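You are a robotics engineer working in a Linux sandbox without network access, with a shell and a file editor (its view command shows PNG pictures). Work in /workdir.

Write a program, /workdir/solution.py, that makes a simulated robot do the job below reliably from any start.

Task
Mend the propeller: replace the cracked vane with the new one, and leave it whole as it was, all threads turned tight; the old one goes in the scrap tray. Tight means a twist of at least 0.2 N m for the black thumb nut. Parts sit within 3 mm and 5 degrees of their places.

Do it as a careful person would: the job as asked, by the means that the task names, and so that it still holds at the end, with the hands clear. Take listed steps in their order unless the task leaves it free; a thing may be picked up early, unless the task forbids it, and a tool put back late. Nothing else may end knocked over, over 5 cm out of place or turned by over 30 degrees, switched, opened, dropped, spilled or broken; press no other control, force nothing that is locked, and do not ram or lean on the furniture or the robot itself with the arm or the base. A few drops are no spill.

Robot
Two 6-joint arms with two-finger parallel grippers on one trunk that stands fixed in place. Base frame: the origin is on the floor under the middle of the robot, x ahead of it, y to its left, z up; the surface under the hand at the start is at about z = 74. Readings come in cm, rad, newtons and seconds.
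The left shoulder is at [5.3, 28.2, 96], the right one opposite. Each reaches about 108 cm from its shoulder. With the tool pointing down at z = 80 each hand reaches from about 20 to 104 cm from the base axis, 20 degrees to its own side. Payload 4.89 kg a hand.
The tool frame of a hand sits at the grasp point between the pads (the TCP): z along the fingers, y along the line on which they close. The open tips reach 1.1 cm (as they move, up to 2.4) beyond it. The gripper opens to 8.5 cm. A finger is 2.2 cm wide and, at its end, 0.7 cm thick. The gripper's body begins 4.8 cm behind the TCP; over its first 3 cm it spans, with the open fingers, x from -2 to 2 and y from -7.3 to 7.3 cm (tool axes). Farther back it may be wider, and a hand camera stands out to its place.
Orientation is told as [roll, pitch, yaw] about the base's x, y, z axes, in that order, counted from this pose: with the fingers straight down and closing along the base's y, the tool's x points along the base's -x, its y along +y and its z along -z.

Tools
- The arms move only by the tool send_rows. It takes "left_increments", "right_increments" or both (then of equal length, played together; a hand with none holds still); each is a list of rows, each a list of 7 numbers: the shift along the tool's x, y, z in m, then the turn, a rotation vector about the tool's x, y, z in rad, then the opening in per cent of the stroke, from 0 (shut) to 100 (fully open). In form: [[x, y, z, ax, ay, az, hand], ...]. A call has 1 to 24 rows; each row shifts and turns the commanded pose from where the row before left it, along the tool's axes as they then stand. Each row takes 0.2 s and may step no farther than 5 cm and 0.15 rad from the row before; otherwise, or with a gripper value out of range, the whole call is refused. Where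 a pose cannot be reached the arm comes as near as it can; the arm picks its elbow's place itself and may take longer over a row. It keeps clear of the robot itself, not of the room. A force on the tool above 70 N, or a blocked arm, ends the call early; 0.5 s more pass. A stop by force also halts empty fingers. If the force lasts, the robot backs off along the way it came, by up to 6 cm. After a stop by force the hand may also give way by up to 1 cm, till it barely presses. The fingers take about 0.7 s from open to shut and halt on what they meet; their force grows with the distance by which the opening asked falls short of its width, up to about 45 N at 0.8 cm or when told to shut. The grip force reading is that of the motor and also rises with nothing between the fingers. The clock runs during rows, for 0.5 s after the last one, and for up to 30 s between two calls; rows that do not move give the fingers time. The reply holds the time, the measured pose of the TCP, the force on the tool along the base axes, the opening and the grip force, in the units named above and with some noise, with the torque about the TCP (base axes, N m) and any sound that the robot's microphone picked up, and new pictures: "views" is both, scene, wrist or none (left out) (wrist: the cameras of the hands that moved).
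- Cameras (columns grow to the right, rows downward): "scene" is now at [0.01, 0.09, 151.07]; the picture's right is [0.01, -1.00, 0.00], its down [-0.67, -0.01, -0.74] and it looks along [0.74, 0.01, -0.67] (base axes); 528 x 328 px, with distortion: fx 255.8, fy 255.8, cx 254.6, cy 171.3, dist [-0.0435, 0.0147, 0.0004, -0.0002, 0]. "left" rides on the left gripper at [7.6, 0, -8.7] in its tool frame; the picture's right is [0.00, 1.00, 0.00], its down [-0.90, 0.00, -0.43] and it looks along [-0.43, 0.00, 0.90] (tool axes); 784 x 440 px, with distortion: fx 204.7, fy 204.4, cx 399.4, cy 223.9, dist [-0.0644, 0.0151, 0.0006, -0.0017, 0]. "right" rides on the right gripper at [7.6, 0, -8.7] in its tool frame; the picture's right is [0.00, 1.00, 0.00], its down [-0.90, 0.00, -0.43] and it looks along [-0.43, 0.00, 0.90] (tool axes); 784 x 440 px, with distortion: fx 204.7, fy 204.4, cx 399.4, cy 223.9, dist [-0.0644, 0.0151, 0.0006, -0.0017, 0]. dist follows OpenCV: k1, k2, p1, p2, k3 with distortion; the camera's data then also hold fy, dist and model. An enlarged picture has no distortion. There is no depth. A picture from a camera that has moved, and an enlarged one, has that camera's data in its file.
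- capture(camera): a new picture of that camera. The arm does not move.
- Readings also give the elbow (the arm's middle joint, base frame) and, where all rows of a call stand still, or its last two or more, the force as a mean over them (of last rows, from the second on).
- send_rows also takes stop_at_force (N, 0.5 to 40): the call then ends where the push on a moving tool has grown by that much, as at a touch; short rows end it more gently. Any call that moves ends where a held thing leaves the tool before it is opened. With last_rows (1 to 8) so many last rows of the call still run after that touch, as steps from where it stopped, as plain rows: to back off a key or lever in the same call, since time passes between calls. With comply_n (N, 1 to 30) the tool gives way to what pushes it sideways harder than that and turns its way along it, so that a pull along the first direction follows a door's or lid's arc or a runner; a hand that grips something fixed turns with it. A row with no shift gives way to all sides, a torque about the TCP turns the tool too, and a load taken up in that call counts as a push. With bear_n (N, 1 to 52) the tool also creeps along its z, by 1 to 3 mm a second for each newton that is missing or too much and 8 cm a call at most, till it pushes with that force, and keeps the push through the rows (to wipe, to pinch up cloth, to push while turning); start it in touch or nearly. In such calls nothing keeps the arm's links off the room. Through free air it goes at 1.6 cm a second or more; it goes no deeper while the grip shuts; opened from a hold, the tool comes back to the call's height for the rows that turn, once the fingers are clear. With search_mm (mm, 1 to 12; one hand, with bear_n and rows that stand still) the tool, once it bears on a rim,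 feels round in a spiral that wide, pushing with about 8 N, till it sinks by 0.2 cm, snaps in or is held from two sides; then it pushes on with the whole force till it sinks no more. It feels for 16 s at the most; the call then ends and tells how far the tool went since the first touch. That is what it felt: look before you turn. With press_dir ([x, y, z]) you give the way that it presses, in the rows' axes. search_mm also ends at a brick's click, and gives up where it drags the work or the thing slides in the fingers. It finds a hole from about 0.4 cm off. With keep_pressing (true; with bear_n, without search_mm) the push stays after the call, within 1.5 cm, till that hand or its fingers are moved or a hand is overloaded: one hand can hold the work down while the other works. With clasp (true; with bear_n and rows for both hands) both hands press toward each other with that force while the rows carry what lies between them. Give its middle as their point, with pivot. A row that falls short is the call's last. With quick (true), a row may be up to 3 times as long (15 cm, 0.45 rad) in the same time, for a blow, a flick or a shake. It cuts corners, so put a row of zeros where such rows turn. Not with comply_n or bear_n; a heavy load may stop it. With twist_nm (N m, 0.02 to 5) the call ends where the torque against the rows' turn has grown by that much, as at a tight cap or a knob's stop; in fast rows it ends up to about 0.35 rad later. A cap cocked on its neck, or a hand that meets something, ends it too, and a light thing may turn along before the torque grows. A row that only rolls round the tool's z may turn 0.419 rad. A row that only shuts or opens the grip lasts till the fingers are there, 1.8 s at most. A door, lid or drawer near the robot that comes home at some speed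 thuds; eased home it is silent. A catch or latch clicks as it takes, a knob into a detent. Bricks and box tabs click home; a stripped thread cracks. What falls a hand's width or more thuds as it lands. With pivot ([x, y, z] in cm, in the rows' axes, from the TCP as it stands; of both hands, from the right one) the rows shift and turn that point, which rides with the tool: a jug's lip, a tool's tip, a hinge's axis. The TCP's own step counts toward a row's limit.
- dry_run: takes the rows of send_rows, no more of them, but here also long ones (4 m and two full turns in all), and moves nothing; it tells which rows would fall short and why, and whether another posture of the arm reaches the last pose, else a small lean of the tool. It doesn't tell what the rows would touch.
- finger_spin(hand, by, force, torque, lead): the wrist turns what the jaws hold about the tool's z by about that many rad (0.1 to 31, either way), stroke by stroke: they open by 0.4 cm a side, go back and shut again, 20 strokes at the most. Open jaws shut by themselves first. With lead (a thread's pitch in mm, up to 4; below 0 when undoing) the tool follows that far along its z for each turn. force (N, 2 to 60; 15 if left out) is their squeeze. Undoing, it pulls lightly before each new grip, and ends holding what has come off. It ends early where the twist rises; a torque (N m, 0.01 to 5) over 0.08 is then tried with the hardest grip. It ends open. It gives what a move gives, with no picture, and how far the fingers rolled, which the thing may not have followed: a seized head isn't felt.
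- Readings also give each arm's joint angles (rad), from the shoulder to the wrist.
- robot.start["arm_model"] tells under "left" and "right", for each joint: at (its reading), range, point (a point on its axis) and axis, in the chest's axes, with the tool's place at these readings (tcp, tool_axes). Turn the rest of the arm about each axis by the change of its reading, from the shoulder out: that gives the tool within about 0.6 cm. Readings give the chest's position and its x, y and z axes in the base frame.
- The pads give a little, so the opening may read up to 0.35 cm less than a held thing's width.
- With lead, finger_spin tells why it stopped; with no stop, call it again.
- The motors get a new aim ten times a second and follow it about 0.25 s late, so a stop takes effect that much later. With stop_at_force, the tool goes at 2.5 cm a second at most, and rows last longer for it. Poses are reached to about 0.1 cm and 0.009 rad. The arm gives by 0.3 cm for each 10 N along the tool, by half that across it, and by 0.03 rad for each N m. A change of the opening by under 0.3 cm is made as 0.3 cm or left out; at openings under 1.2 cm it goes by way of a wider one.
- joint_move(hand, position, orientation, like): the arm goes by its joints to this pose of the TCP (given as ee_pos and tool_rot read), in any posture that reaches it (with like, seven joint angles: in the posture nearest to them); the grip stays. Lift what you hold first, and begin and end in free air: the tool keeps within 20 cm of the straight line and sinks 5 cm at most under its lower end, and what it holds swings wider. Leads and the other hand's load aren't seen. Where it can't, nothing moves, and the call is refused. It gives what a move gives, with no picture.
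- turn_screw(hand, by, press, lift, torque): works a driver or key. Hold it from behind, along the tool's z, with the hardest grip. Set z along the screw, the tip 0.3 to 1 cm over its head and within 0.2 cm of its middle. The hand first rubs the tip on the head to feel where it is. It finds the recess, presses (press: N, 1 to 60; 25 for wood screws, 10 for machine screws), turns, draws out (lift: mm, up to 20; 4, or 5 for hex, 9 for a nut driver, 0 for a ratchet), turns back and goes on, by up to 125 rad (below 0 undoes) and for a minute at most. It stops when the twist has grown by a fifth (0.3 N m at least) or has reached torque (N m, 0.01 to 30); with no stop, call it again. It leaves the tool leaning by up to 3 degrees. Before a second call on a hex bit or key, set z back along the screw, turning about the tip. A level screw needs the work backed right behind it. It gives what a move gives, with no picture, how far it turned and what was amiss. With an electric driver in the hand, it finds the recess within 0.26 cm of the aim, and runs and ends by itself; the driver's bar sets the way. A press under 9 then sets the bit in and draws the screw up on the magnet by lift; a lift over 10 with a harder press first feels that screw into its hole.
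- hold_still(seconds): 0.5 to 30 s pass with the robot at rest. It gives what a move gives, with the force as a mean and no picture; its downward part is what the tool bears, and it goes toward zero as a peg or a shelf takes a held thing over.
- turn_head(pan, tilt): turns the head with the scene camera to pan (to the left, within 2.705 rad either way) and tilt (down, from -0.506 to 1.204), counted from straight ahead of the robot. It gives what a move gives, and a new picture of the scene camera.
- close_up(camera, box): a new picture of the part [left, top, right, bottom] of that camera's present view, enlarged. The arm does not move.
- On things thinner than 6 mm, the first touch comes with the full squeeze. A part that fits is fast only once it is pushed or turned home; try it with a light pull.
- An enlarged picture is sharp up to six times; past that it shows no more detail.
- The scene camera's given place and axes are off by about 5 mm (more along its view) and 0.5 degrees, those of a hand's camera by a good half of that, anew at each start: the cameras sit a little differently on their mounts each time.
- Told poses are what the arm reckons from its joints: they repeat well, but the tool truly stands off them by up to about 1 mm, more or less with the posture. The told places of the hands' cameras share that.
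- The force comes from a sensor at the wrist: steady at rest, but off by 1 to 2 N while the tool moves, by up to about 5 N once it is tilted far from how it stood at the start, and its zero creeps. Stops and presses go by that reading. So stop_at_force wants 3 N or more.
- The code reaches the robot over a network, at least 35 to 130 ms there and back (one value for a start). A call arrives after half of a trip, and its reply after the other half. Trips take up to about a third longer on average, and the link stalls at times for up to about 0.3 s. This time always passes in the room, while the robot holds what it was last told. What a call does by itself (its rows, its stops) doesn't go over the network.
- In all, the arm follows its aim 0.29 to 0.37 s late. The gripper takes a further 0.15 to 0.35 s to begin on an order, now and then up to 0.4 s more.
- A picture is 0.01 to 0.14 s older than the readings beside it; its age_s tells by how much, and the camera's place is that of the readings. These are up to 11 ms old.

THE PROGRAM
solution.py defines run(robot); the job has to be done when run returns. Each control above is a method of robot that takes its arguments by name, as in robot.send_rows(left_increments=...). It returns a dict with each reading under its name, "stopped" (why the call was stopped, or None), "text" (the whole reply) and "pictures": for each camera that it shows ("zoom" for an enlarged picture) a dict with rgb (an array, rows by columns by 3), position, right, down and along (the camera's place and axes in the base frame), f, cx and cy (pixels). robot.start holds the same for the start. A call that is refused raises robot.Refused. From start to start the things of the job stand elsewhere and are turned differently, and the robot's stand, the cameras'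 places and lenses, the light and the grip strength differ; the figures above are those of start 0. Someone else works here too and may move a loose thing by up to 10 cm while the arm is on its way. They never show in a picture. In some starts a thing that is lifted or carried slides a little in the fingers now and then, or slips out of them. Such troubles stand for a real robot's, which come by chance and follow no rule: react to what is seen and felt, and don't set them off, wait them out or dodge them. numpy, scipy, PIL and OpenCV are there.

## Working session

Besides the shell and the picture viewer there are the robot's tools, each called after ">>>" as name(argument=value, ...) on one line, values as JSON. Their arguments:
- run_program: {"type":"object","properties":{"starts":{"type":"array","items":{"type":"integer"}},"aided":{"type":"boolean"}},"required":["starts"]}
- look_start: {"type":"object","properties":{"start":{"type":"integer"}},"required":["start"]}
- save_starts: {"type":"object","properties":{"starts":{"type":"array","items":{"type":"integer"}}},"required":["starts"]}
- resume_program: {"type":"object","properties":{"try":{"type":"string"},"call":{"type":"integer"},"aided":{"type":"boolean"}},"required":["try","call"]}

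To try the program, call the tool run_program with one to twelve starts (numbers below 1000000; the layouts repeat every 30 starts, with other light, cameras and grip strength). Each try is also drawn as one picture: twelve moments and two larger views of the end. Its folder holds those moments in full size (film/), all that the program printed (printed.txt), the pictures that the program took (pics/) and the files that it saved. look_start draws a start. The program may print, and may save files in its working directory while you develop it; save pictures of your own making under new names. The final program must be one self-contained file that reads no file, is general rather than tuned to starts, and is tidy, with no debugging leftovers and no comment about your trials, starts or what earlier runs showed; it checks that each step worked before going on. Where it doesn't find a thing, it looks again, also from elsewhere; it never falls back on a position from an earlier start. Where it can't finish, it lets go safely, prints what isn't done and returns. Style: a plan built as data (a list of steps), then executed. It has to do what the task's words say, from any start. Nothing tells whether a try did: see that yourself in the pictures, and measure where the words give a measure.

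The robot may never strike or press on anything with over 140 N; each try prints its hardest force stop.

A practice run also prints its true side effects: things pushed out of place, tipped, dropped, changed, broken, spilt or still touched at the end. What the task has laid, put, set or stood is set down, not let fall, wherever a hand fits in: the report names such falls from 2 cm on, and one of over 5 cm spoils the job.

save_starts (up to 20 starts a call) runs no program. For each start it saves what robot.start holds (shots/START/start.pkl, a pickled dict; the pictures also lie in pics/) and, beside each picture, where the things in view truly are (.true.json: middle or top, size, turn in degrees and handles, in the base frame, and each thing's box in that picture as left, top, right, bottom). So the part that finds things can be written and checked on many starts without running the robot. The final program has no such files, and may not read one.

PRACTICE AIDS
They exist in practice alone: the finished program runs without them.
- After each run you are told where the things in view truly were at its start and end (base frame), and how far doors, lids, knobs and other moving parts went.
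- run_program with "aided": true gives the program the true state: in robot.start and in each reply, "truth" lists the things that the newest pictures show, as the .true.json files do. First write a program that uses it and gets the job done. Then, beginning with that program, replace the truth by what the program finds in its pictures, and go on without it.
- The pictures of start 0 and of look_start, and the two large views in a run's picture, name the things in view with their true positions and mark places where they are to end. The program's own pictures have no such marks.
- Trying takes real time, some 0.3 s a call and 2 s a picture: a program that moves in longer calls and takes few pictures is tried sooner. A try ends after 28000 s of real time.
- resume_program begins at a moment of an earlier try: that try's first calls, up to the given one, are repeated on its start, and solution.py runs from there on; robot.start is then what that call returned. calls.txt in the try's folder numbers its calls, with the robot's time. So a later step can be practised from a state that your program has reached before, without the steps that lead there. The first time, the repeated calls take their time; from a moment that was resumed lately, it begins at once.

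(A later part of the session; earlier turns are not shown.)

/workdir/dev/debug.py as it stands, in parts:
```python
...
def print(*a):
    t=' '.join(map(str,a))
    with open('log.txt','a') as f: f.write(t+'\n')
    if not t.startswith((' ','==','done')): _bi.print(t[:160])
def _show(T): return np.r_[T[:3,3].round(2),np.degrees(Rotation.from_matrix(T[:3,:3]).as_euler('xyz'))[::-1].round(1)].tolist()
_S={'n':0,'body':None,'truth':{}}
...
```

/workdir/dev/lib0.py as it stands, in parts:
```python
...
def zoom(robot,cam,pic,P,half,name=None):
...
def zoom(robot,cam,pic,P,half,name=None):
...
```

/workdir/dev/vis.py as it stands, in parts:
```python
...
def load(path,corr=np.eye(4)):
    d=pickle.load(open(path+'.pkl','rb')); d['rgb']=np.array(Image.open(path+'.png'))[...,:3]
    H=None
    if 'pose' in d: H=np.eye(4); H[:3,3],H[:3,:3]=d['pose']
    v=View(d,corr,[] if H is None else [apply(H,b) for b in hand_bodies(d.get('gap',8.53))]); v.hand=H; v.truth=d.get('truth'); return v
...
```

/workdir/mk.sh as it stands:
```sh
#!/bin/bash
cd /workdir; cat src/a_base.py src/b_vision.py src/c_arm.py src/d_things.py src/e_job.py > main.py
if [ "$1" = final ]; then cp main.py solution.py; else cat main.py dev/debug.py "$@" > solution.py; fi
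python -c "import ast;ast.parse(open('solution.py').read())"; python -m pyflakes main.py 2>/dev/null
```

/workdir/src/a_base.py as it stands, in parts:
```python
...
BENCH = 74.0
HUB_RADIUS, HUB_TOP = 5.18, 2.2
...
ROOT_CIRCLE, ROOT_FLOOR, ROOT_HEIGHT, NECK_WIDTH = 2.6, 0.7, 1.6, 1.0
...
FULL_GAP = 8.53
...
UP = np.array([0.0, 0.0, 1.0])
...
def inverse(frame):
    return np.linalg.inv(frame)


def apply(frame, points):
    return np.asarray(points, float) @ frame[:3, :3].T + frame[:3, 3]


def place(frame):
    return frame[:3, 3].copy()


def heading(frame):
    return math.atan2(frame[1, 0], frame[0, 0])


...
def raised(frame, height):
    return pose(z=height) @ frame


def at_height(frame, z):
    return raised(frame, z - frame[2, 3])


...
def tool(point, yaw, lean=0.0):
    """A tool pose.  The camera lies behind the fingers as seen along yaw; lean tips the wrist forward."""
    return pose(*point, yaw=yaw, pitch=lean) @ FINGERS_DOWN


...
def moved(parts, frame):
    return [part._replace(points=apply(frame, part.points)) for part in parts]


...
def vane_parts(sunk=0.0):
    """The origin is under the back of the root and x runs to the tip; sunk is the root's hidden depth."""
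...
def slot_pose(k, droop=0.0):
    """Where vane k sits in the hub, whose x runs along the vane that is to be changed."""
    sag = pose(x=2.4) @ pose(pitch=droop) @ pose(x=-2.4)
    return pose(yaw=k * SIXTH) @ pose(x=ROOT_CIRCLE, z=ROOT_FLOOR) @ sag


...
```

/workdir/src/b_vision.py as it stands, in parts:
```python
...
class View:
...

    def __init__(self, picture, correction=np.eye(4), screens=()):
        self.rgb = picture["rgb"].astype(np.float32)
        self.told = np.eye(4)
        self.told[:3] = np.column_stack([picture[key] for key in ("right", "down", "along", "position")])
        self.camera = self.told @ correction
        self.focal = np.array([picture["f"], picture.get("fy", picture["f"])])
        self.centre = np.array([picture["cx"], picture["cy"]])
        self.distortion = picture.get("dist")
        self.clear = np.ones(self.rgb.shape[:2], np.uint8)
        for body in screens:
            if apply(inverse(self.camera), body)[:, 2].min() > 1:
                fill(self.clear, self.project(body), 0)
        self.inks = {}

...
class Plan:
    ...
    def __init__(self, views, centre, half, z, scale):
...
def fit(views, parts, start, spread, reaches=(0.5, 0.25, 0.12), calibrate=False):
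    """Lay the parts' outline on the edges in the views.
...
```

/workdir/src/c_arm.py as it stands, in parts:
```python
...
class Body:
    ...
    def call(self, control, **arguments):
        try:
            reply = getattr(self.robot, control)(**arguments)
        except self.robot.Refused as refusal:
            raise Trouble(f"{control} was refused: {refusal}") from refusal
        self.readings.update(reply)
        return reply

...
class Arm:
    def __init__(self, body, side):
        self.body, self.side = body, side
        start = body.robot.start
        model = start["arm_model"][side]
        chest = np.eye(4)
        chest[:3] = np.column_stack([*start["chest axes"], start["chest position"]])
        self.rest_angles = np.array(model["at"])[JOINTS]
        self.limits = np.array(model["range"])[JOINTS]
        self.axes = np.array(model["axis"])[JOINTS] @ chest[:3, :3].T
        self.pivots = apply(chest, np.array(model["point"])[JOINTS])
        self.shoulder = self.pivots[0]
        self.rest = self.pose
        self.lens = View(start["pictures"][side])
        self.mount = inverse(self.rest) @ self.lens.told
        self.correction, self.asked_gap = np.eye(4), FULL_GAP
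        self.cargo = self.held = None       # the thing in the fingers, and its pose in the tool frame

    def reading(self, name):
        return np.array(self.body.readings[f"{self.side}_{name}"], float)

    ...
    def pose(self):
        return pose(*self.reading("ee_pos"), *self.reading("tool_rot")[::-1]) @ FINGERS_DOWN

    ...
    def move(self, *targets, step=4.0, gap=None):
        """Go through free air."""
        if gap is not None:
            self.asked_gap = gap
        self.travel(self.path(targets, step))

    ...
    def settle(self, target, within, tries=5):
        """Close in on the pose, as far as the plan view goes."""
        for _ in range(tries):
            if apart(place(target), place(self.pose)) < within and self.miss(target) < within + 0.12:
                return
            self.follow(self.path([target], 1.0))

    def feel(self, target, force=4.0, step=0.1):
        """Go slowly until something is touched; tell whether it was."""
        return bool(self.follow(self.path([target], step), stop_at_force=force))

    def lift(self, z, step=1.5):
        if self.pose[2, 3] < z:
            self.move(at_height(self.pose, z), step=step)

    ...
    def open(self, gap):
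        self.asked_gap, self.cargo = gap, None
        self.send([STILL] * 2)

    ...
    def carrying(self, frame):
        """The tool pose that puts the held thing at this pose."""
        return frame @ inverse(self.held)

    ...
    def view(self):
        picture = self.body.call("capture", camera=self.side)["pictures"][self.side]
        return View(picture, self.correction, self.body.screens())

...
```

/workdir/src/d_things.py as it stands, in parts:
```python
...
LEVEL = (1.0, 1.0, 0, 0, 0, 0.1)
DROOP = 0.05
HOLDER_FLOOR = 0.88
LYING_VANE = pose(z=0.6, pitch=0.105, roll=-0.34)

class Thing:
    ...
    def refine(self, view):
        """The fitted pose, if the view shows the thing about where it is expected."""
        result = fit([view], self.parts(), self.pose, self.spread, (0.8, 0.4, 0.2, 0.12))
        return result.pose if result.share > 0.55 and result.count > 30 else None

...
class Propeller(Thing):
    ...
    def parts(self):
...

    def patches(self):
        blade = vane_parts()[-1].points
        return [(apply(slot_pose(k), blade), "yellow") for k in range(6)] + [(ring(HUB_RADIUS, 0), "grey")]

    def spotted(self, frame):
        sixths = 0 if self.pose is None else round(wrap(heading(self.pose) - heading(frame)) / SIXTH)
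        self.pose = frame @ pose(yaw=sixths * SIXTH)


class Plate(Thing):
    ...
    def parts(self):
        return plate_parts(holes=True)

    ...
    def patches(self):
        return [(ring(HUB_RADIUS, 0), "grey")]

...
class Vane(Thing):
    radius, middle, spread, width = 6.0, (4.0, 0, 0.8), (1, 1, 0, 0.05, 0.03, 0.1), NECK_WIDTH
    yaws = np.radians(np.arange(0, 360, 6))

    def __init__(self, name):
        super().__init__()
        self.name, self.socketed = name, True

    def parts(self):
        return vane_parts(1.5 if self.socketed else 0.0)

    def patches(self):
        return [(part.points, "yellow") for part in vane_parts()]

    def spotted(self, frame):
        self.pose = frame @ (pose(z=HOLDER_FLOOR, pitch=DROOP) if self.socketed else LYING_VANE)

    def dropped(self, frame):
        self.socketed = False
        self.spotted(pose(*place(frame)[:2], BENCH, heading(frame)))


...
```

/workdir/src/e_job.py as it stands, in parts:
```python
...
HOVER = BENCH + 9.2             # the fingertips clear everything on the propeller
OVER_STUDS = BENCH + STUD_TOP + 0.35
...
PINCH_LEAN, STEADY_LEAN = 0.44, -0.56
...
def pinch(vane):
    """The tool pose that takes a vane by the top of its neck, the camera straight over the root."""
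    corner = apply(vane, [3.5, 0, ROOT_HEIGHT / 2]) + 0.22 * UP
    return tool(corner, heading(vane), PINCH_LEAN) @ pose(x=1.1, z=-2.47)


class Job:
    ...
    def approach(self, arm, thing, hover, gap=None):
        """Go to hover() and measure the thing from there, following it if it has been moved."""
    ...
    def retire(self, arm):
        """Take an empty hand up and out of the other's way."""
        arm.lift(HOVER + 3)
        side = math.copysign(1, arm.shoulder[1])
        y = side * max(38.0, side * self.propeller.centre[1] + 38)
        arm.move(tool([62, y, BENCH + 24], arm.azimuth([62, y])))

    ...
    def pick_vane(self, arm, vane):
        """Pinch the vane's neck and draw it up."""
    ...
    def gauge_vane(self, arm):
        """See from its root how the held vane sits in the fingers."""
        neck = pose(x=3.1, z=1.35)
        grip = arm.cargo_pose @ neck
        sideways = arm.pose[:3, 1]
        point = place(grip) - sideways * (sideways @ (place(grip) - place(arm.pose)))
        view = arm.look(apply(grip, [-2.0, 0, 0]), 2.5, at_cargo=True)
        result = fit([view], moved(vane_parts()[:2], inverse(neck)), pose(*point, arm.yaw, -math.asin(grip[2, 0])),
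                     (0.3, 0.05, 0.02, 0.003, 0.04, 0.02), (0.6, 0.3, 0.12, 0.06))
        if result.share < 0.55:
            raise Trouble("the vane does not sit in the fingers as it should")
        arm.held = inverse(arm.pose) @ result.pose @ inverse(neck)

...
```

>>> run_program(starts=[1,3,5,6,7,9], aided=true)

```text
start 1: the program ran to its end; ended at 971 s after 461 calls; force stops 0; side effects: none; picture: runs/018_start1/film.png
truly, at the start (base frame, cm): propeller hub middle [83.2, -10.7, 76.3], turned -29.0 degrees; vane middle [90.9, -15.0, 75.5], turned -29.0 degrees; vane middle [90.8, -6.2, 75.5], turned 31.0 degrees; vane middle [83.1, -1.9, 75.5], turned 91.0 degrees; vane middle [75.5, -6.4, 75.5], turned 151.0 degrees; vane middle [75.6, -15.2, 75.5], turned -149.0 degrees; vane middle [86.3, -45.5, 75.4], turned 0.0 degrees; clamp plate middle [83.2, -10.8, 77.2], turned -29.0 degrees; black thumb nut middle [87.0, -10.7, 78.0], turned -29.0 degrees; black thumb nut middle [81.3, -7.5, 78.0], turned -29.0 degrees; black thumb nut middle [81.4, -14.1, 78.0], turned -29.0 degrees; cracked vane middle [83.3, -19.5, 75.5], turned -89.0 degrees; scrap tray top [80.1, 26.8, 74.4], turned -61.0 degrees; scrap tray middle [80.1, 26.8, 75.7], turned -61.0 degrees
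truly, at the end (base frame, cm): propeller hub middle [82.5, -10.7, 76.3], turned -33.0 degrees; vane middle [89.8, -15.6, 75.5], turned -34.0 degrees; vane middle [90.4, -6.8, 75.5], turned 26.0 degrees; vane middle [83.1, -1.9, 75.5], turned 86.0 degrees; vane middle [75.1, -6.0, 75.5], turned 149.0 degrees; vane middle [74.6, -14.5, 75.5], turned -154.0 degrees; vane middle [81.9, -19.4, 75.5], turned -93.0 degrees; clamp plate middle [82.5, -10.6, 77.2], turned -33.0 degrees; black thumb nut middle [80.4, -13.8, 78.0], turned 74.0 degrees; black thumb nut middle [86.3, -10.9, 78.0], turned 43.0 degrees; black thumb nut middle [80.8, -7.3, 78.0], turned 86.0 degrees; cracked vane middle [80.2, 27.5, 75.1], turned -151.0 degrees; scrap tray top [80.1, 26.8, 74.4], turned -61.0 degrees; scrap tray middle [80.1, 26.8, 75.7], turned -61.0 degrees
nut 1 took 0.39 N m
nut 2 took 0.36 N m
nut 3 took 0.35 N m
nut 1 took 0.43 N m
nut 2 took 0.47 N m
nut 3 took 0.44 N m

start 3: the program ran to its end; ended at 475 s after 222 calls; force stops 0; side effects: none; picture: runs/018_start3/film.png
truly, at the start (base frame, cm): propeller hub middle [81.6, -2.0, 76.3], turned -96.0 degrees; vane middle [80.8, -10.8, 75.5], turned -96.0 degrees; vane middle [88.8, -7.2, 75.5], turned -36.0 degrees; vane middle [89.7, 1.6, 75.5], turned 24.0 degrees; vane middle [82.5, 6.7, 75.5], turned 84.0 degrees; vane middle [74.5, 3.1, 75.5], turned 144.0 degrees; vane middle [81.3, -30.5, 75.4], turned 0.0 degrees; clamp plate middle [81.6, -2.0, 77.2], turned -96.0 degrees; black thumb nut middle [83.2, -5.5, 78.0], turned -96.0 degrees; black thumb nut middle [83.9, 1.0, 78.0], turned -96.0 degrees; black thumb nut middle [77.9, -1.7, 78.0], turned -96.0 degrees; cracked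 vane middle [73.6, -5.7, 75.5], turned -156.0 degrees; scrap tray top [85.0, 32.5, 74.4], turned -119.0 degrees; scrap tray middle [85.0, 32.5, 75.7], turned -119.0 degrees
truly, at the end (base frame, cm): propeller hub middle [81.5, -2.0, 76.3], turned -92.0 degrees; vane middle [81.1, -10.8, 75.3], turned -93.0 degrees; vane middle [88.9, -6.8, 75.3], turned -33.0 degrees; vane middle [89.3, 2.1, 75.3], turned 28.0 degrees; vane middle [81.9, 6.8, 75.3], turned 88.0 degrees; vane middle [74.1, 2.7, 75.3], turned 148.0 degrees; vane middle [77.4, -17.7, 74.7], turned -78.0 degrees; clamp plate middle [69.0, 19.5, 75.0], turned -75.0 degrees; black thumb nut middle [85.5, -21.5, 75.1], turned 63.0 degrees; black thumb nut middle [91.4, -21.5, 75.1], turned 57.0 degrees; black thumb nut middle [69.9, -20.4, 75.1], turned 60.0 degrees; cracked vane middle [84.9, 33.4, 75.1], turned -28.0 degrees; scrap tray top [85.0, 32.5, 74.4], turned -119.0 degrees; scrap tray middle [85.0, 32.5, 75.7], turned -119.0 degrees
fit the new vane: the new vane slipped out of the fingers
fit the new vane: the fingers shut to 1.4 cm instead of 1.0
fit the new vane: the fingers shut to 1.4 cm instead of 1.0
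Not done: fit the new vane; put the clamp plate back; put nut 1 on its stud; run nut 1 down; put nut 2 on its stud; run nut 2 down; put nut 3 on its stud; run n

start 5: the program ran to its end; ended at 513 s after 245 calls; force stops 0; side effects: none; picture: runs/018_start5/film.png
truly, at the start (base frame, cm): propeller hub middle [85.5, -12.2, 76.3], turned -119.0 degrees; vane middle [81.1, -19.9, 75.5], turned -119.0 degrees; vane middle [89.9, -19.8, 75.5], turned -60.0 degrees; vane middle [94.3, -12.1, 75.5], turned 1.0 degrees; vane middle [89.8, -4.6, 75.5], turned 61.0 degrees; vane middle [81.0, -4.6, 75.5], turned 121.0 degrees; vane middle [86.3, -45.5, 75.4], turned 0.0 degrees; clamp plate middle [85.4, -12.2, 77.2], turned -119.0 degrees; black thumb nut middle [85.5, -16.0, 78.0], turned -119.0 degrees; black thumb nut middle [88.7, -10.3, 78.0], turned -119.0 degrees; black thumb nut middle [82.2, -10.4, 78.0], turned -119.0 degrees; cracked vane middle [76.7, -12.3, 75.5], turned -179.0 degrees; scrap tray top [81.3, 20.4, 74.4], turned -83.0 degrees; scrap tray middle [81.3, 20.4, 75.7], turned -83.0 degrees
truly, at the end (base frame, cm): propeller hub middle [85.5, -12.0, 76.3], turned -119.0 degrees; vane middle [81.2, -19.7, 75.3], turned -119.0 degrees; vane middle [90.0, -19.6, 75.3], turned -59.0 degrees; vane middle [94.3, -11.9, 75.3], turned 1.0 degrees; vane middle [89.8, -4.3, 75.3], turned 61.0 degrees; vane middle [81.0, -4.4, 75.3], turned 121.0 degrees; vane middle [74.6, 27.2, 77.2], turned -179.0 degrees; clamp plate middle [92.0, -59.9, 75.0], turned -151.0 degrees; black thumb nut middle [81.5, -32.5, 75.1], turned 37.0 degrees; black thumb nut middle [92.0, -33.1, 75.1], turned 33.0 degrees; black thumb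 nut middle [74.6, -31.0, 75.1], turned 33.0 degrees; cracked vane middle [82.6, 24.5, 75.1], turned -166.0 degrees; scrap tray top [82.0, 24.4, 74.4], turned -101.0 degrees; scrap tray middle [82.0, 24.4, 75.7], turned -101.0 degrees
fit the new vane: the root did not go into its slot
setting down: the right arm did not get to [75. 35. 82.]
fit the new vane: the right arm did not get to [71. 34. 81.]
fit the new vane: the right arm did not get to [71. 34. 86.]
Not done: fit the new vane; put the clamp plate back; put nut 1 on its stud; run nut 1 down; put nut 2 on its stud; run nut 2 down; put nut 3 on its stud; run n

start 6: the program ran to its end; ended at 509 s after 233 calls; force stops 0; side effects: none; picture: runs/018_start6/film.png
truly, at the start (base frame, cm): propeller hub middle [78.0, -14.6, 76.3], turned -68.0 degrees; vane middle [81.3, -22.8, 75.5], turned -68.0 degrees; vane middle [86.7, -15.9, 75.5], turned -8.0 degrees; vane middle [83.5, -7.7, 75.5], turned 52.0 degrees; vane middle [74.8, -6.4, 75.5], turned 112.0 degrees; vane middle [69.3, -13.4, 75.5], turned 172.0 degrees; vane middle [81.3, -50.5, 75.4], turned 0.0 degrees; clamp plate middle [78.0, -14.6, 77.2], turned -68.0 degrees; black thumb nut middle [81.0, -17.0, 78.0], turned -68.0 degrees; black thumb nut middle [78.6, -10.9, 78.0], turned -68.0 degrees; black thumb nut middle [74.5, -16.0, 78.0], turned -68.0 degrees; cracked vane middle [72.6, -21.5, 75.5], turned -128.0 degrees; scrap tray top [88.2, 24.1, 74.4], turned -81.0 degrees; scrap tray middle [88.2, 24.1, 75.7], turned -81.0 degrees
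truly, at the end (base frame, cm): propeller hub middle [78.1, -14.7, 76.3], turned -68.0 degrees; vane middle [81.4, -22.9, 75.3], turned -68.0 degrees; vane middle [86.8, -15.9, 75.3], turned -7.0 degrees; vane middle [83.4, -7.8, 75.3], turned 52.0 degrees; vane middle [74.7, -6.6, 75.3], turned 112.0 degrees; vane middle [69.3, -13.6, 75.3], turned 172.0 degrees; vane middle [81.3, -50.5, 75.4], turned 0.0 degrees; clamp plate middle [73.0, 9.5, 75.0], turned -50.0 degrees; black thumb nut middle [86.1, -35.1, 75.1], turned 85.0 degrees; black thumb nut middle [93.0, -30.5, 75.1], turned 84.0 degrees; black thumb nut middle [69.0, -34.5, 75.1], turned 84.0 degrees; cracked vane middle [68.0, 21.6, 74.7], turned 180.0 degrees; scrap tray top [88.2, 24.1, 74.4], turned -81.0 degrees; scrap tray middle [88.2, 24.1, 75.7], turned -81.0 degrees
put the cracked vane in the scrap tray: the cracked vane could not be brought to the tray
put the cracked vane in the scrap tray: the cracked vane could not be brought to the tray
put the cracked vane in the scrap tray: the cracked vane could not be brought to the tray
Not done: put the cracked vane in the scrap tray; fit the new vane; put the clamp plate back; put nut 1 on its stud; run nut 1 down; put nut 2 on its stud; run

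start 7: the program ran to its end; ended at 67 s after 73 calls; force stops 0; side effects: none; picture: runs/018_start7/film.png
truly, at the start (base frame, cm): propeller hub middle [83.3, -5.4, 76.3], turned -115.0 degrees; vane middle [79.6, -13.4, 75.5], turned -115.0 degrees; vane middle [88.3, -12.6, 75.5], turned -55.0 degrees; vane middle [92.1, -4.7, 75.5], turned 5.0 degrees; vane middle [87.1, 2.6, 75.5], turned 65.0 degrees; vane middle [78.3, 1.8, 75.5], turned 125.0 degrees; vane middle [81.3, -40.5, 75.4], turned 0.0 degrees; clamp plate middle [83.3, -5.4, 77.2], turned -115.0 degrees; black thumb nut middle [83.6, -9.2, 78.0], turned -115.0 degrees; black thumb nut middle [86.5, -3.2, 78.0], turned -115.0 degrees; black thumb nut middle [79.9, -3.8, 78.0], turned -115.0 degrees; cracked vane middle [74.6, -6.1, 75.5], turned -175.0 degrees; scrap tray top [84.3, 34.1, 74.4], turned -56.0 degrees; scrap tray middle [84.3, 34.1, 75.7], turned -56.0 degrees
truly, at the end (base frame, cm): propeller hub middle [83.3, -5.4, 76.3], turned -115.0 degrees; vane middle [79.6, -13.4, 75.5], turned -115.0 degrees; vane middle [88.3, -12.6, 75.5], turned -55.0 degrees; vane middle [92.1, -4.7, 75.5], turned 5.0 degrees; vane middle [87.1, 2.6, 75.5], turned 65.0 degrees; vane middle [78.3, 1.8, 75.5], turned 125.0 degrees; vane middle [81.3, -40.5, 75.4], turned 0.0 degrees; clamp plate middle [83.3, -5.4, 77.2], turned -115.0 degrees; black thumb nut middle [83.6, -9.2, 78.0], turned -115.0 degrees; black thumb nut middle [86.5, -3.2, 78.0], turned -115.0 degrees; black thumb nut middle [79.9, -3.8, 78.0], turned -115.0 degrees; cracked vane middle [74.6, -6.1, 75.5], turned -175.0 degrees; scrap tray top [84.3, 34.1, 74.4], turned -56.0 degrees; propeller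 leaflet middle [113.9, 3.9, 87.3], turned -97.0 degrees; scrap tray middle [84.3, 34.1, 75.7], turned -56.0 degrees
check the right camera: the propeller could not be measured
check the right camera: the propeller could not be measured
check the right camera: the propeller could not be measured
Not done: check the right camera; bring the nuts within reach; take off nut 1; take off nut 2; take off nut 3; release the propeller; take off the clamp plate;

start 9: the program ran to its end; ended at 900 s after 451 calls; force stops 0; side effects: none; picture: runs/018_start9/film.png
truly, at the start (base frame, cm): propeller hub middle [77.3, 0.0, 76.3], turned -84.0 degrees; vane middle [78.2, -8.7, 75.5], turned -84.0 degrees; vane middle [85.3, -3.5, 75.5], turned -24.0 degrees; vane middle [84.4, 5.2, 75.5], turned 36.0 degrees; vane middle [76.3, 8.8, 75.5], turned 96.0 degrees; vane middle [69.2, 3.6, 75.5], turned 156.0 degrees; vane middle [81.3, -35.5, 75.4], turned 0.0 degrees; clamp plate middle [77.3, 0.0, 77.2], turned -84.0 degrees; black thumb nut middle [79.5, -3.0, 78.0], turned -84.0 degrees; black thumb nut middle [78.8, 3.5, 78.0], turned -84.0 degrees; black thumb nut middle [73.5, -0.4, 78.0], turned -84.0 degrees; cracked vane middle [70.2, -5.2, 75.5], turned -144.0 degrees; scrap tray top [80.3, 31.4, 74.4], turned -101.0 degrees; scrap tray middle [80.3, 31.4, 75.7], turned -101.0 degrees
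truly, at the end (base frame, cm): propeller hub middle [77.0, -0.2, 76.3], turned -90.0 degrees; vane middle [77.0, -8.9, 75.5], turned -90.0 degrees; vane middle [84.6, -4.5, 75.5], turned -30.0 degrees; vane middle [84.6, 4.2, 75.5], turned 30.0 degrees; vane middle [77.0, 8.6, 75.5], turned 90.0 degrees; vane middle [69.3, 4.0, 75.5], turned 152.0 degrees; vane middle [69.3, -4.6, 75.5], turned -150.0 degrees; clamp plate middle [77.0, -0.1, 77.2], turned -90.0 degrees; black thumb nut middle [78.9, 3.1, 78.0], turned 22.0 degrees; black thumb nut middle [73.2, -0.2, 78.0], turned 20.0 degrees; black thumb nut middle [78.9, -3.4, 78.0], turned 16.0 degrees; cracked vane middle [80.3, 32.3, 75.1], turned -11.0 degrees; scrap tray top [80.3, 31.4, 74.4], turned -101.0 degrees; scrap tray middle [80.3, 31.4, 75.7], turned -101.0 degrees
put the clamp plate back: the fingers shut to 0.0 cm instead of 3.0
nut 1 took 0.39 N m
nut 2 took 0.38 N m
nut 3 took 0.34 N m
nut 1 took 0.48 N m
nut 2 took 0.39 N m
nut 3 took 0.40 N m
```

```bash
cd /workdir; f(){ sed -n "/== step $2 /,/== step $3 /p" runs/018_start$1/log.txt | cut -c1-165 | grep -v "roll\|load\|Not done"; }; echo 3; f 3 11 12; echo 5; f 5 10 12 | head -64;  echo 7; f 7 2 4 | head -14
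```

```text
3
== step 11 fit the new vane  (call 175, t 400, cpu 10)
    #179 t405 fit refine:new vane [75.13, -30.54, 74.86, 0.1, 2.2, -3.1] sh 0.98 n 54 | vane [81.3, -30.5, 75.4] 0.0 t5
      #184 settle 4 calls, off [-0.0, -0.05, -0.04]
    #189 t420 fit gauge_vane: [78.25, -30.54, 78.34, -0.2, 1.6, -0.0] sh 0.85 n 40 | vane [81.3, -30.6, 77.6] 0.0 t2
      #191 t426 STOP stopped in row 15 (right hand): the held thing left the tool [76.87, -12.19, 82.2] F[0.0, 0.5, 0.3]
fit the new vane: the new vane slipped out of the fingers
    #199 t435 fit refine:new vane [76.62, -8.74, 75.04, -96.0, 9.7, -18.8] sh 0.25 n 65 | vane [77.0, -17.2, 74.7] -82.0 t23
    #200 match new vane 0.10 [86.97, -19.81, 74.0, 168.0]
    #203 match new vane 0.63 [74.3, -11.47, 74.0, -72.0]
    #205 t447 fit refine:new vane [75.81, -11.04, 74.04, -81.5, 5.1, -26.9] sh 1.00 n 64 | vane [77.0, -17.2, 74.7] -82.0 t23
      #206 settle 0 calls, off [-0.0, 0.01, -0.05]
fit the new vane: the fingers shut to 1.4 cm instead of 1.0
    #216 t463 fit refine:new vane [75.76, -11.34, 74.06, -79.7, 7.1, -27.7] sh 1.00 n 74 | vane [77.2, -17.4, 74.7] -80.0 t23
      #217 settle 0 calls, off [-0.01, -0.04, -0.06]
fit the new vane: the fingers shut to 1.4 cm instead of 1.0
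5
== step 10 put the cracked vane in the scrap tray  (call 151, t 364, cpu 8)
    #156 t376 fit refine:propeller [85.63, -12.05, 74.0, -179.0, 0.0, 0.0] sh 0.95 n 656 | eller hub [85.5, -12.1, 76.3] -119.0 t0
    #158 t377 fit refine:cracked vane [83.0, -12.12, 74.82, -179.3, 2.2, 0.1] sh 1.00 n 70 | cked vane [76.7, -12.2, 75.3] -179.0 t4
      #159 settle 0 calls, off [-0.01, -0.01, -0.01]
    #164 t388 fit gauge_vane: [79.9, -12.15, 78.23, -179.2, 2.3, -0.0] sh 0.85 n 40 | eller hub [85.5, -12.1, 76.3] -119.0 t0
    #168 t397 fit refine:scrap tray [81.76, 20.96, 74.0, 6.5, 0.0, 0.0] sh 0.97 n 34 | crap tray [81.3, 20.4, 75.7] -83.0 t0
      #170 t402 STOP stopped in row 14 (left hand): the force on the tool changed by as much as was asked [84.24, 22.28, 78.53] F[0.5, 0.2, -0.1]
    #174 match cracked vane 0.78 [87.43, 23.63, 74.0, -150.0]
done: put the cracked vane in the scrap tray
== step 11 fit the new vane  (call 174, t 411, cpu 10)
    #178 t418 fit refine:new vane [80.21, -45.53, 74.92, 0.5, 0.9, -3.3] sh 1.00 n 69 | vane [86.3, -45.5, 75.4] 0.0 t5
      #179 settle 0 calls, off [-0.03, -0.0, -0.02]
    #184 t428 fit gauge_vane: [83.32, -45.45, 78.33, 0.1, -0.1, -0.0] sh 0.83 n 41 | vane [86.3, -45.5, 77.5] 0.0 t4
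    #188 t437 fit refine:propeller [85.48, -12.0, 74.0, -178.5, 0.0, 0.0] sh 0.95 n 587 | eller hub [85.5, -12.1, 76.3] -119.0 t0
    #189 t437 fit gauge_vane: [79.92, -12.1, 80.76, -179.2, -0.2, -0.0] sh 0.85 n 40 | vane [76.9, -12.1, 79.8] -179.0 t5
    #191 t438 fit refine:propeller [85.51, -11.99, 74.0, -178.6, 0.0, 0.0] sh 0.97 n 590 | eller hub [85.5, -12.1, 76.3] -119.0 t0
    #192 t438 fit gauge_vane: [79.69, -12.16, 78.06, -178.4, 1.1, -0.0] sh 0.86 n 42 | eller hub [85.5, -12.1, 76.3] -119.0 t0
      #196 settle 4 calls, off [-0.01, 0.0, 0.06]
      #197 t446 STOP stopped in row 8 (right hand): the force on the tool changed by as much as was asked [79.1, -12.23, 79.73] F[-0.5, 0.2, 0.8]
    #199 t447 fit refine:propeller [85.52, -11.98, 74.0, -178.6, 0.0, 0.0] sh 0.97 n 589 | eller hub [85.5, -12.1, 76.3] -119.0 t0
    #200 t447 fit gauge_vane: [79.7, -12.05, 78.14, -179.0, 1.6, -0.0] sh 0.86 n 42 | eller hub [85.5, -12.1, 76.3] -119.0 t0
      #208 settle 8 calls, off [-0.0, 0.04, -0.02]
      #209 t459 STOP stopped in row 8 (right hand): the force on the tool changed by as much as was asked [79.0, -12.13, 79.91] F[-0.2, -1.4, 0.8]
    #211 t460 fit refine:propeller [85.49, -11.96, 74.0, -178.7, 0.0, 0.0] sh 0.97 n 592 | eller hub [85.5, -12.0, 76.3] -119.0 t0
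    #212 t460 fit gauge_vane: [79.75, -12.11, 78.09, -178.7, 0.8, -0.0] sh 0.85 n 40 | eller hub [85.5, -12.0, 76.3] -119.0 t0
      #214 settle 2 calls, off [0.03, -0.02, 0.04]
      #215 t465 STOP stopped in row 8 (right hand): the force on the tool changed by as much as was asked [79.16, -12.21, 79.82] F[-1.1, -0.2, 1.0]
    #217 t466 fit refine:propeller [85.5, -11.97, 74.0, -178.7, 0.0, 0.0] sh 0.97 n 590 | eller hub [85.5, -12.0, 76.3] -119.0 t0
    #218 t466 fit gauge_vane: [79.78, -12.07, 78.07, -178.6, 1.8, -0.0] sh 0.86 n 42 | eller hub [85.5, -12.0, 76.3] -119.0 t0
      #219 settle 1 calls, off [-0.03, 0.0, 0.0]
      #220 t470 STOP stopped in row 7 (right hand): the force on the tool changed by as much as was asked [79.13, -12.11, 79.92] F[-0.1, -0.4, 1.2]
    #222 t471 fit refine:propeller [85.48, -11.96, 74.0, -178.7, 0.0, 0.0] sh 0.96 n 593 | eller hub [85.5, -12.0, 76.3] -119.0 t0
    #223 t471 fit gauge_vane: [79.66, -12.06, 78.1, -178.7, 1.3, -0.0] sh 0.85 n 40 | eller hub [85.5, -12.0, 76.3] -119.0 t0
      #224 settle 1 calls, off [0.03, 0.0, 0.04]
      #225 t474 STOP stopped in row 8 (right hand): the force on the tool changed by as much as was asked [79.28, -12.12, 79.92] F[-0.9, -0.5, 0.9]
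fit the new vane: the root did not go into its slot
      #228 right hand out of reach, approached as far as the arm can: row 4 (row 4: the arm would meet the other arm; short by 0.7 cm and 0.0 rad)
setting down: the right arm did not get to [75. 35. 82.]
      #229 t486 STOP stopped in row 4 (right hand): the force on the tool changed by as much as was asked [75.87, 27.4, 81.88] F[-0.4, 0.1, 0.6]
    #236 t494 fit refine:new vane [80.17, 27.62, 74.74, -173.5, 7.6, -18.6] sh 0.46 n 72 | vane [74.6, 27.2, 77.2] -179.0 t35
    #237 match new vane 0.28 [74.75, 37.16, 74.0, -108.0]
    #240 match new vane 0.46 [70.41, 37.82, 74.0, -78.0]
      #241 right hand out of reach, approached as far as the arm can: row 20 (row 20: joint 3 at its end (1 is at the shoulder); short by 3.2 cm and 0.07 rad)
fit the new vane: the right arm did not get to [71. 34. 81.]
      #245 right hand out of reach, approached as far as the arm can: row 1 (row 1: joint 3 at its end (1 is at the shoulder); short by 3.7 cm and 0.07 rad)
fit the new vane: the right arm did not get to [71. 34. 86.]
7
== step 2 check the left camera  (call 14, t 13, cpu 4)
    #17 t21 fit refine:propeller [83.1, -5.6, 74.0, -175.3, 0.0, 0.0] sh 0.77 n 543 | eller hub [83.3, -5.4, 76.3] -115.0 t0
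    #23 t29 fit calibrate: [83.43, -5.44, 74.0, -175.3, 0.0, 0.0] sh 0.94 n 1620 | eller hub [83.3, -5.4, 76.3] -115.0 t0 corr [0.2605, -0.1369, 0.1579, 0.0073, -0.0
done: check the left camera
== step 3 check the right camera  (call 23, t 29, cpu 5)
    #27 t38 fit refine:propeller [83.56, -5.29, 74.0, -174.9, 0.0, 0.0] sh 0.49 n 545 | eller hub [83.3, -5.4, 76.3] -115.0 t0
    #28 match propeller 0.56 [83.43, -5.1, 74.0, 4.0]
    #30 t40 fit refine:propeller [83.54, -5.31, 74.0, -174.9, 0.0, 0.0] sh 0.49 n 551 | eller hub [83.3, -5.4, 76.3] -115.0 t0
    #31 match propeller 0.56 [83.43, -5.1, 74.0, 4.0]
    #33 t42 fit refine:propeller [83.57, -5.32, 74.0, -174.9, 0.0, 0.0] sh 0.49 n 550 | eller hub [83.3, -5.4, 76.3] -115.0 t0
    #34 match propeller 0.56 [83.43, -5.1, 74.0, 4.0]
    #36 t44 fit refine:propeller [83.58, -5.31, 74.0, -174.9, 0.0, 0.0] sh 0.48 n 550 | eller hub [83.3, -5.4, 76.3] -115.0 t0
    #37 match propeller 0.56 [83.43, -5.1, 74.0, 4.0]
    #39 t45 fit refine:propeller [83.58, -5.32, 74.0, -174.9, 0.0, 0.0] sh 0.49 n 550 | eller hub [83.3, -5.4, 76.3] -115.0 t0
```

```bash
cd /workdir; f(){ sed -n "/== step $2 /,/== step $3 /p" runs/018_start$1/log.txt | cut -c1-150 | grep -v "roll\|load\|Not done"; }; f 1 11 12 | grep -v refine:prop;  f 9 11 13 | grep -v refine:prop; ls runs/018_start5/pics | sed -n '/18[0-9]_/,/20[0-9]_/p' | grep png | tr '\n' ' '; sed -n 186,200p runs/018_start5/calls.txt | cut -c1-100
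```

```text
== step 11 fit the new vane  (call 196, t 468, cpu 12)
    #200 t475 fit refine:new vane [80.19, -45.55, 74.89, 0.2, 1.1, -3.4] sh 0.99 n 69 | vane [86.3, -45.5, 75.4] 0.0 t5
      #201 settle 0 calls, off [0.04, -0.01, 0.0]
    #206 t486 fit gauge_vane: [83.25, -45.44, 78.4, -0.2, 1.9, -0.0] sh 0.86 n 42 | vane [86.3, -45.5, 77.5] 0.0 t5
    #210 t493 fit gauge_vane: [83.35, -16.65, 80.76, -86.2, 0.9, 0.0] sh 0.83 n 42 | vane [83.5, -19.7, 80.0] -86.0 t5
    #213 t494 fit gauge_vane: [83.55, -16.69, 78.01, -86.5, 1.5, 0.0] sh 0.83 n 42 | eller hub [83.2, -10.8, 76.3] -27.0 t0
      #215 settle 2 calls, off [0.01, 0.01, 0.02]
      #216 t502 STOP stopped in row 21 (right hand): the force on the tool changed by as much as was asked [83.55, -17.1, 78.87] F[0.1, 0.2, 0.2]
    #219 t506 fit refine:new vane [83.32, -13.5, 74.82, -86.9, 1.8, -0.6] sh 1.00 n 70 | vane [83.6, -19.6, 75.3] -87.0 t5
done: fit the new vane
== step 12 put the clamp plate back  (call 220, t 507, cpu 13)
== step 11 fit the new vane  (call 169, t 392, cpu 10)
    #173 t398 fit refine:new vane [75.13, -35.43, 74.88, -0.1, 2.0, -2.2] sh 1.00 n 73 | vane [81.3, -35.5, 75.4] 0.0 t5
      #174 settle 0 calls, off [-0.02, 0.0, 0.03]
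    #179 t408 fit gauge_vane: [78.24, -35.43, 78.28, -0.1, 2.1, -0.0] sh 0.85 n 40 | vane [81.3, -35.5, 77.6] 0.0 t3
    #183 t416 fit gauge_vane: [72.99, -3.38, 80.81, -142.4, 0.5, -0.0] sh 0.85 n 40 | vane [70.6, -5.3, 80.1] -142.0 t3
    #186 t417 fit gauge_vane: [72.8, -3.38, 78.08, -142.6, 0.9, -0.0] sh 0.85 n 40 | eller hub [77.4, 0.1, 76.3] -82.0 t0
      #188 settle 2 calls, off [0.01, -0.03, -0.03]
    #192 t428 fit refine:new vane [75.27, -1.57, 74.82, -142.9, 2.0, -0.5] sh 1.00 n 71 | vane [70.4, -5.3, 75.3] -142.0 t4
done: fit the new vane
== step 12 put the clamp plate back  (call 193, t 430, cpu 11)
    #199 t442 fit refine:clamp plate [92.53, -26.94, 74.0, 166.6, 0.0, 0.0] sh 1.00 n 88 | amp plate [92.5, -27.0, 75.0] -103.0 t0
    #199 t442 fit refine:clamp plate [92.54, -26.93, 74.0, 166.6, 0.0, 0.0] sh 1.00 n 129 | amp plate [92.5, -27.0, 75.0] -103.0 t0
      #200 settle 0 calls, off [-0.03, -0.01, 0.0]
put the clamp plate back: the fingers shut to 0.0 cm instead of 3.0
    #209 t456 fit refine:clamp plate [92.32, -26.83, 74.0, 166.6, 0.0, 0.0] sh 0.10 n 88 | amp plate [94.0, -32.1, 75.0] -111.0 t0
    #210 match clamp plate 0.91 [93.87, -32.27, 74.0, 0.0]
    #212 t459 fit refine:clamp plate [93.97, -32.06, 74.0, 0.0, 0.0, 0.0] sh 1.00 n 89 | amp plate [94.0, -32.1, 75.0] -111.0 t0
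    #212 t459 fit refine:clamp plate [93.98, -32.06, 74.0, 39.0, 0.0, 0.0] sh 1.00 n 126 | amp plate [94.0, -32.1, 75.0] -111.0 t0
      #214 settle 1 calls, off [0.04, 0.05, 0.04]
    #221 t475 fit put_on_plate: [77.46, 0.14, 79.17, 67.3, 0.1, 0.2] sh 0.89 n 115 | amp plate [77.5, 0.1, 80.1] -82.0 t0
      #222 settle 1 calls, off [-0.01, 0.02, -0.02]
      #223 t482 STOP stopped in row 23 (right hand): the force on the tool changed by as much as was asked [77.4, 0.17, 79.62] F[-0.1, 0.4, 0.5]
done: put the clamp plate back
== step 13 put nut 1 on its stud  (call 225, t 485, cpu 12)
186_zoom.png 192_zoom.png 194_zoom.png 186 435.6 s send_rows
187 436.6 s send_rows
188 436.7 s close_up
189 436.9 s close_up
190 438.3 s send_rows
191 438.4 s close_up
192 438.6 s close_up
193 439.8 s send_rows
194 441.0 s send_rows
195 442.1 s send_rows
196 443.2 s send_rows
197 445.5 s send_rows
198 446.7 s send_rows
199 446.8 s close_up
200 447.2 s close_up
```

```bash
cd /workdir; ls runs/018_start5/pics | grep png | tr '\n' ' ' | cut -c600-; cat runs/018_start5/pics/216_zoom.json 2>/dev/null | cut -c1-600
```

```text
g 251_zoom.png 257_zoom.png 258_zoom.png 262_zoom.png 263_zoom.png 277_zoom.png 278_right.png 281_right.png 
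{"position": [80.56, -45.52, 93.06], "right": [-0.0377, 0.9993, 0.0041], "down": [0.9993, 0.0378, -0.0007], "along": [-0.0009, 0.0041, -1.0], "f": 614.7, "cx": 389.8, "cy": 87.6, "age_s": 0.024}
```

```bash
cd /workdir; python - <<'EOF'
import glob,json
for f in sorted(glob.glob('runs/018_start5/pics/*zoom.json'))[-14:]:
    d=json.load(open(f)); print(f[-13:],d['position'],d['f'])
EOF
```

```text
222_zoom.json [80.63, -45.52, 91.77] 1163.3
226_zoom.json [82.28, -12.01, 94.26] 505.3
227_zoom.json [82.28, -12.01, 94.26] 1168.3
229_zoom.json [81.71, -12.13, 91.63] 429.7
230_zoom.json [81.71, -12.13, 91.64] 1176.4
238_zoom.json [81.7, -12.04, 91.73] 432.3
239_zoom.json [81.7, -12.04, 91.73] 1176.4
250_zoom.json [81.87, -12.08, 91.64] 429.7
251_zoom.json [81.87, -12.08, 91.63] 1167.5
257_zoom.json [81.76, -12.04, 91.66] 429.8
258_zoom.json [81.77, -12.04, 91.66] 1176.4
262_zoom.json [81.89, -12.04, 91.66] 428.3
263_zoom.json [81.89, -12.04, 91.66] 1167.5
277_zoom.json [79.15, 27.2, 92.37] 617.2
```

```bash
cd /workdir; python - <<'EOF'
from PIL import Image
import numpy as np
ims=[np.array(Image.open(f'runs/018_start5/pics/{n}_zoom.png'))[...,:3] for n in (226,227,229,230)]
Image.fromarray(np.vstack([np.hstack(ims[:2]),np.hstack(ims[2:])])).save('pics/m.png')
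EOF
```

```text
(no output)
```

View /workdir/pics/m.png

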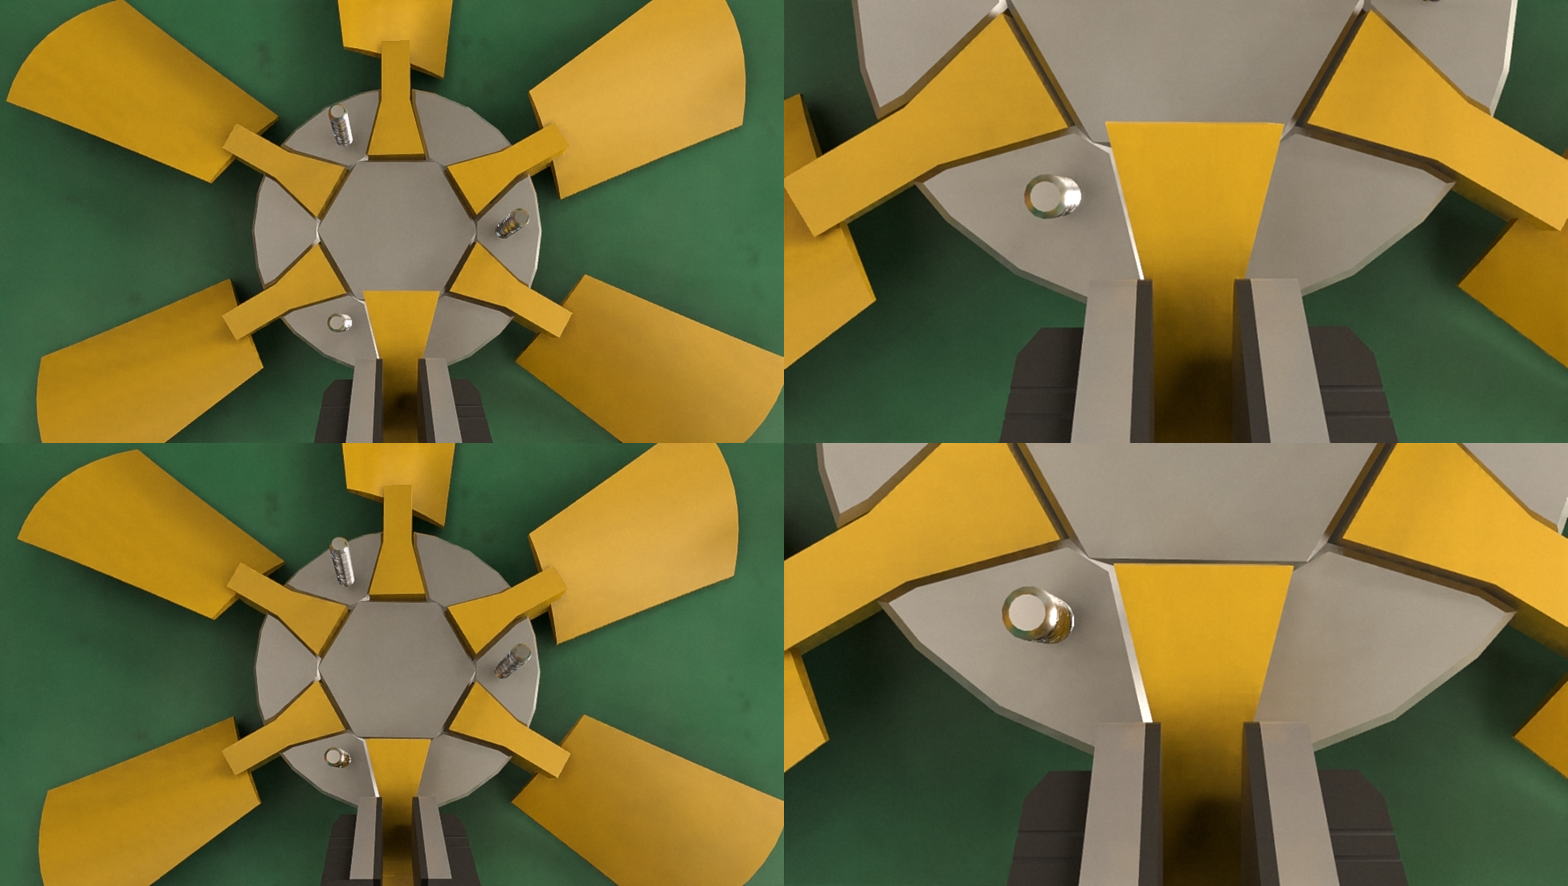

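```bash
cd /workdir; python - <<'EOF'
def edit(p,pairs):
    s=open(p).read()
    for a,b in pairs:
        assert a in s,(p,a)
        s=s.replace(a,b)
    open(p,'w').write(s)
edit('src/d_things.py',[('''    def patches(self):
        return [(part.points, "yellow") for part in vane_parts()]
''','''    def patches(self):
        return [(part.points, "yellow") for part in vane_parts()]

    def refine(self, view):
        level = pose(*place(self.pose), heading(self.pose))
        attitude = inverse(level) @ self.pose
        result = fit([view], moved(self.parts(), attitude), level, LEVEL, view.reaches)
        return result.pose @ attitude if result.share > 0.55 and result.count > 30 else None
'''),
("radius, middle, spread, width = 6.0, (4.0, 0, 0.8), (1, 1, 0, 0.05, 0.03, 0.1), NECK_WIDTH","radius, middle, width = 6.0, (4.0, 0, 0.8), NECK_WIDTH"),
("self.spread, (0.8, 0.4, 0.2, 0.12))","self.spread, view.reaches)"),
("roll=-0.34)","roll=-0.37)"),("DROOP = 0.05","DROOP = 0.06")])
edit('src/b_vision.py',[("def __init__(self, picture, correction=np.eye(4), screens=()):","def __init__(self, picture, correction=None, screens=()):"),
("        self.camera = self.told @ correction\n","""        self.camera = self.told if correction is None else self.told @ correction
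        self.reaches = (1.2, 0.7, 0.4) if correction is None else (0.8, 0.4, 0.2, 0.12)
""")])
edit('src/c_arm.py',[("self.correction, self.asked_gap = np.eye(4), FULL_GAP","self.correction, self.asked_gap = None, FULL_GAP")])
edit('src/e_job.py',[("(0.3, 0.05, 0.02, 0.003, 0.04, 0.02), (0.6","(0.3, 0.05, 0, 0, 0, 0.02), (0.6"),
('''    corner = apply(vane, [3.5, 0, ROOT_HEIGHT / 2]) + 0.22 * UP
    return tool(corner, heading(vane), PINCH_LEAN) @ pose(x=1.1, z=-2.47)''','''    return vane @ tool([3.5, 0, ROOT_HEIGHT / 2 + 0.22], 0, PINCH_LEAN - DROOP) @ pose(x=1.1, z=-2.47)''')])
EOF
cat > dev/h1.py <<'EOF'

def save(name,arm,pic):
    _pk.dump(dict(pic=pic,corr=arm.correction,hand=arm.pose,gap=arm.gap,held=arm.held,truth=_S['truth']),open(name+'.pkl','wb'))
def hook(job):
    self=job
    arm, propeller, vane = self.body.right, self.propeller, self.new_vane
    self.retire(self.body.left); arm.lift(HOVER + 2); arm.move(raised(pinch(vane.pose), 8))
    self.pick_vane(arm, vane)
    def over(z, outward=0.06, aside=0.0):
        return arm.carrying(at_height(propeller.pose @ pose(outward, aside) @ slot_pose(0, 0.0), z))
    self.approach(arm, propeller, lambda: over(OVER_STUDS + 0.4))
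    self.gauge_vane(arm)
    save('full',arm,self.body.call('capture',camera='right')['pictures']['right'])
    save('side',arm,self.body.call('close_up',camera='right',box=[200,150,600,375])['pictures']['zoom'])
    arm.move(over(OVER_STUDS+0.4,4.0)); 
    save('slot',arm,self.body.call('close_up',camera='right',box=[280,20,520,155])['pictures']['zoom'])
    print('MARK',_S['n'])
    for outward, aside in [(o,a) for o in (0.08,0.2,-0.04) for a in (0,-0.1,0.1,-0.2,0.2)]:
        self.approach(arm, propeller, lambda: over(BENCH + HUB_TOP + 0.6))
        self.gauge_vane(arm)
        arm.settle(over(BENCH + HUB_TOP + 0.3, outward, aside), 0.04, tries=4)
        a=_show(inverse(propeller.pose@slot_pose(0))@arm.cargo_pose)
        st=arm.feel(over(BENCH + HUB_TOP - 0.6, outward, aside), force=3.0, step=0.08)
        print(' TRY',outward,aside,a,'->',_show(inverse(propeller.pose@slot_pose(0))@arm.cargo_pose),st,arm.reading('ft_force'))
        arm.move(raised(arm.pose,1.0),step=0.3)
EOF
python dev/mkresume.py 018_start5 11; ./mk.sh dev/x_resume.py dev/h1.py
```

```text
call 174
```

>>> resume_program(try="018_start5", call=174, aided=true)

```text
start 5: the program ran to its end; ended at 574 s after 137 calls; force stops 0; side effects: rp vane5 is still touched; picture: runs/019_start5/film.png
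truly, at the start (base frame, cm): propeller hub middle [85.5, -12.2, 76.3], turned -119.0 degrees; vane middle [81.1, -19.9, 75.5], turned -119.0 degrees; vane middle [89.9, -19.8, 75.5], turned -60.0 degrees; vane middle [94.3, -12.1, 75.5], turned 1.0 degrees; vane middle [89.8, -4.6, 75.5], turned 61.0 degrees; vane middle [81.0, -4.6, 75.5], turned 121.0 degrees; vane middle [86.3, -45.5, 75.4], turned 0.0 degrees; clamp plate middle [85.4, -12.2, 77.2], turned -119.0 degrees; black thumb nut middle [85.5, -16.0, 78.0], turned -119.0 degrees; black thumb nut middle [88.7, -10.3, 78.0], turned -119.0 degrees; black thumb nut middle [82.2, -10.4, 78.0], turned -119.0 degrees; cracked vane middle [76.7, -12.3, 75.5], turned -179.0 degrees; scrap tray top [81.3, 20.4, 74.4], turned -83.0 degrees; scrap tray middle [81.3, 20.4, 75.7], turned -83.0 degrees
truly, at the end (base frame, cm): propeller hub middle [85.5, -12.1, 76.3], turned -119.0 degrees; vane middle [81.2, -19.9, 75.3], turned -119.0 degrees; vane middle [90.0, -19.6, 75.3], turned -59.0 degrees; vane middle [94.2, -11.9, 75.3], turned 1.0 degrees; vane middle [89.7, -4.4, 75.3], turned 61.0 degrees; vane middle [80.9, -4.6, 75.3], turned 121.0 degrees; vane middle [76.6, -12.6, 77.8], turned -178.0 degrees; clamp plate middle [92.0, -59.9, 75.0], turned -151.0 degrees; black thumb nut middle [81.5, -32.5, 75.1], turned 37.0 degrees; black thumb nut middle [92.0, -33.1, 75.1], turned 33.0 degrees; black thumb nut middle [74.6, -31.0, 75.1], turned 33.0 degrees; cracked vane middle [81.8, 20.7, 75.1], turned -149.0 degrees; scrap tray top [81.3, 20.4, 74.4], turned -83.0 degrees; scrap tray middle [81.3, 20.4, 75.7], turned -83.0 degrees; propeller leaflet middle [117.2, -19.4, 87.3], turned -80.0 degrees
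MARK 195
```

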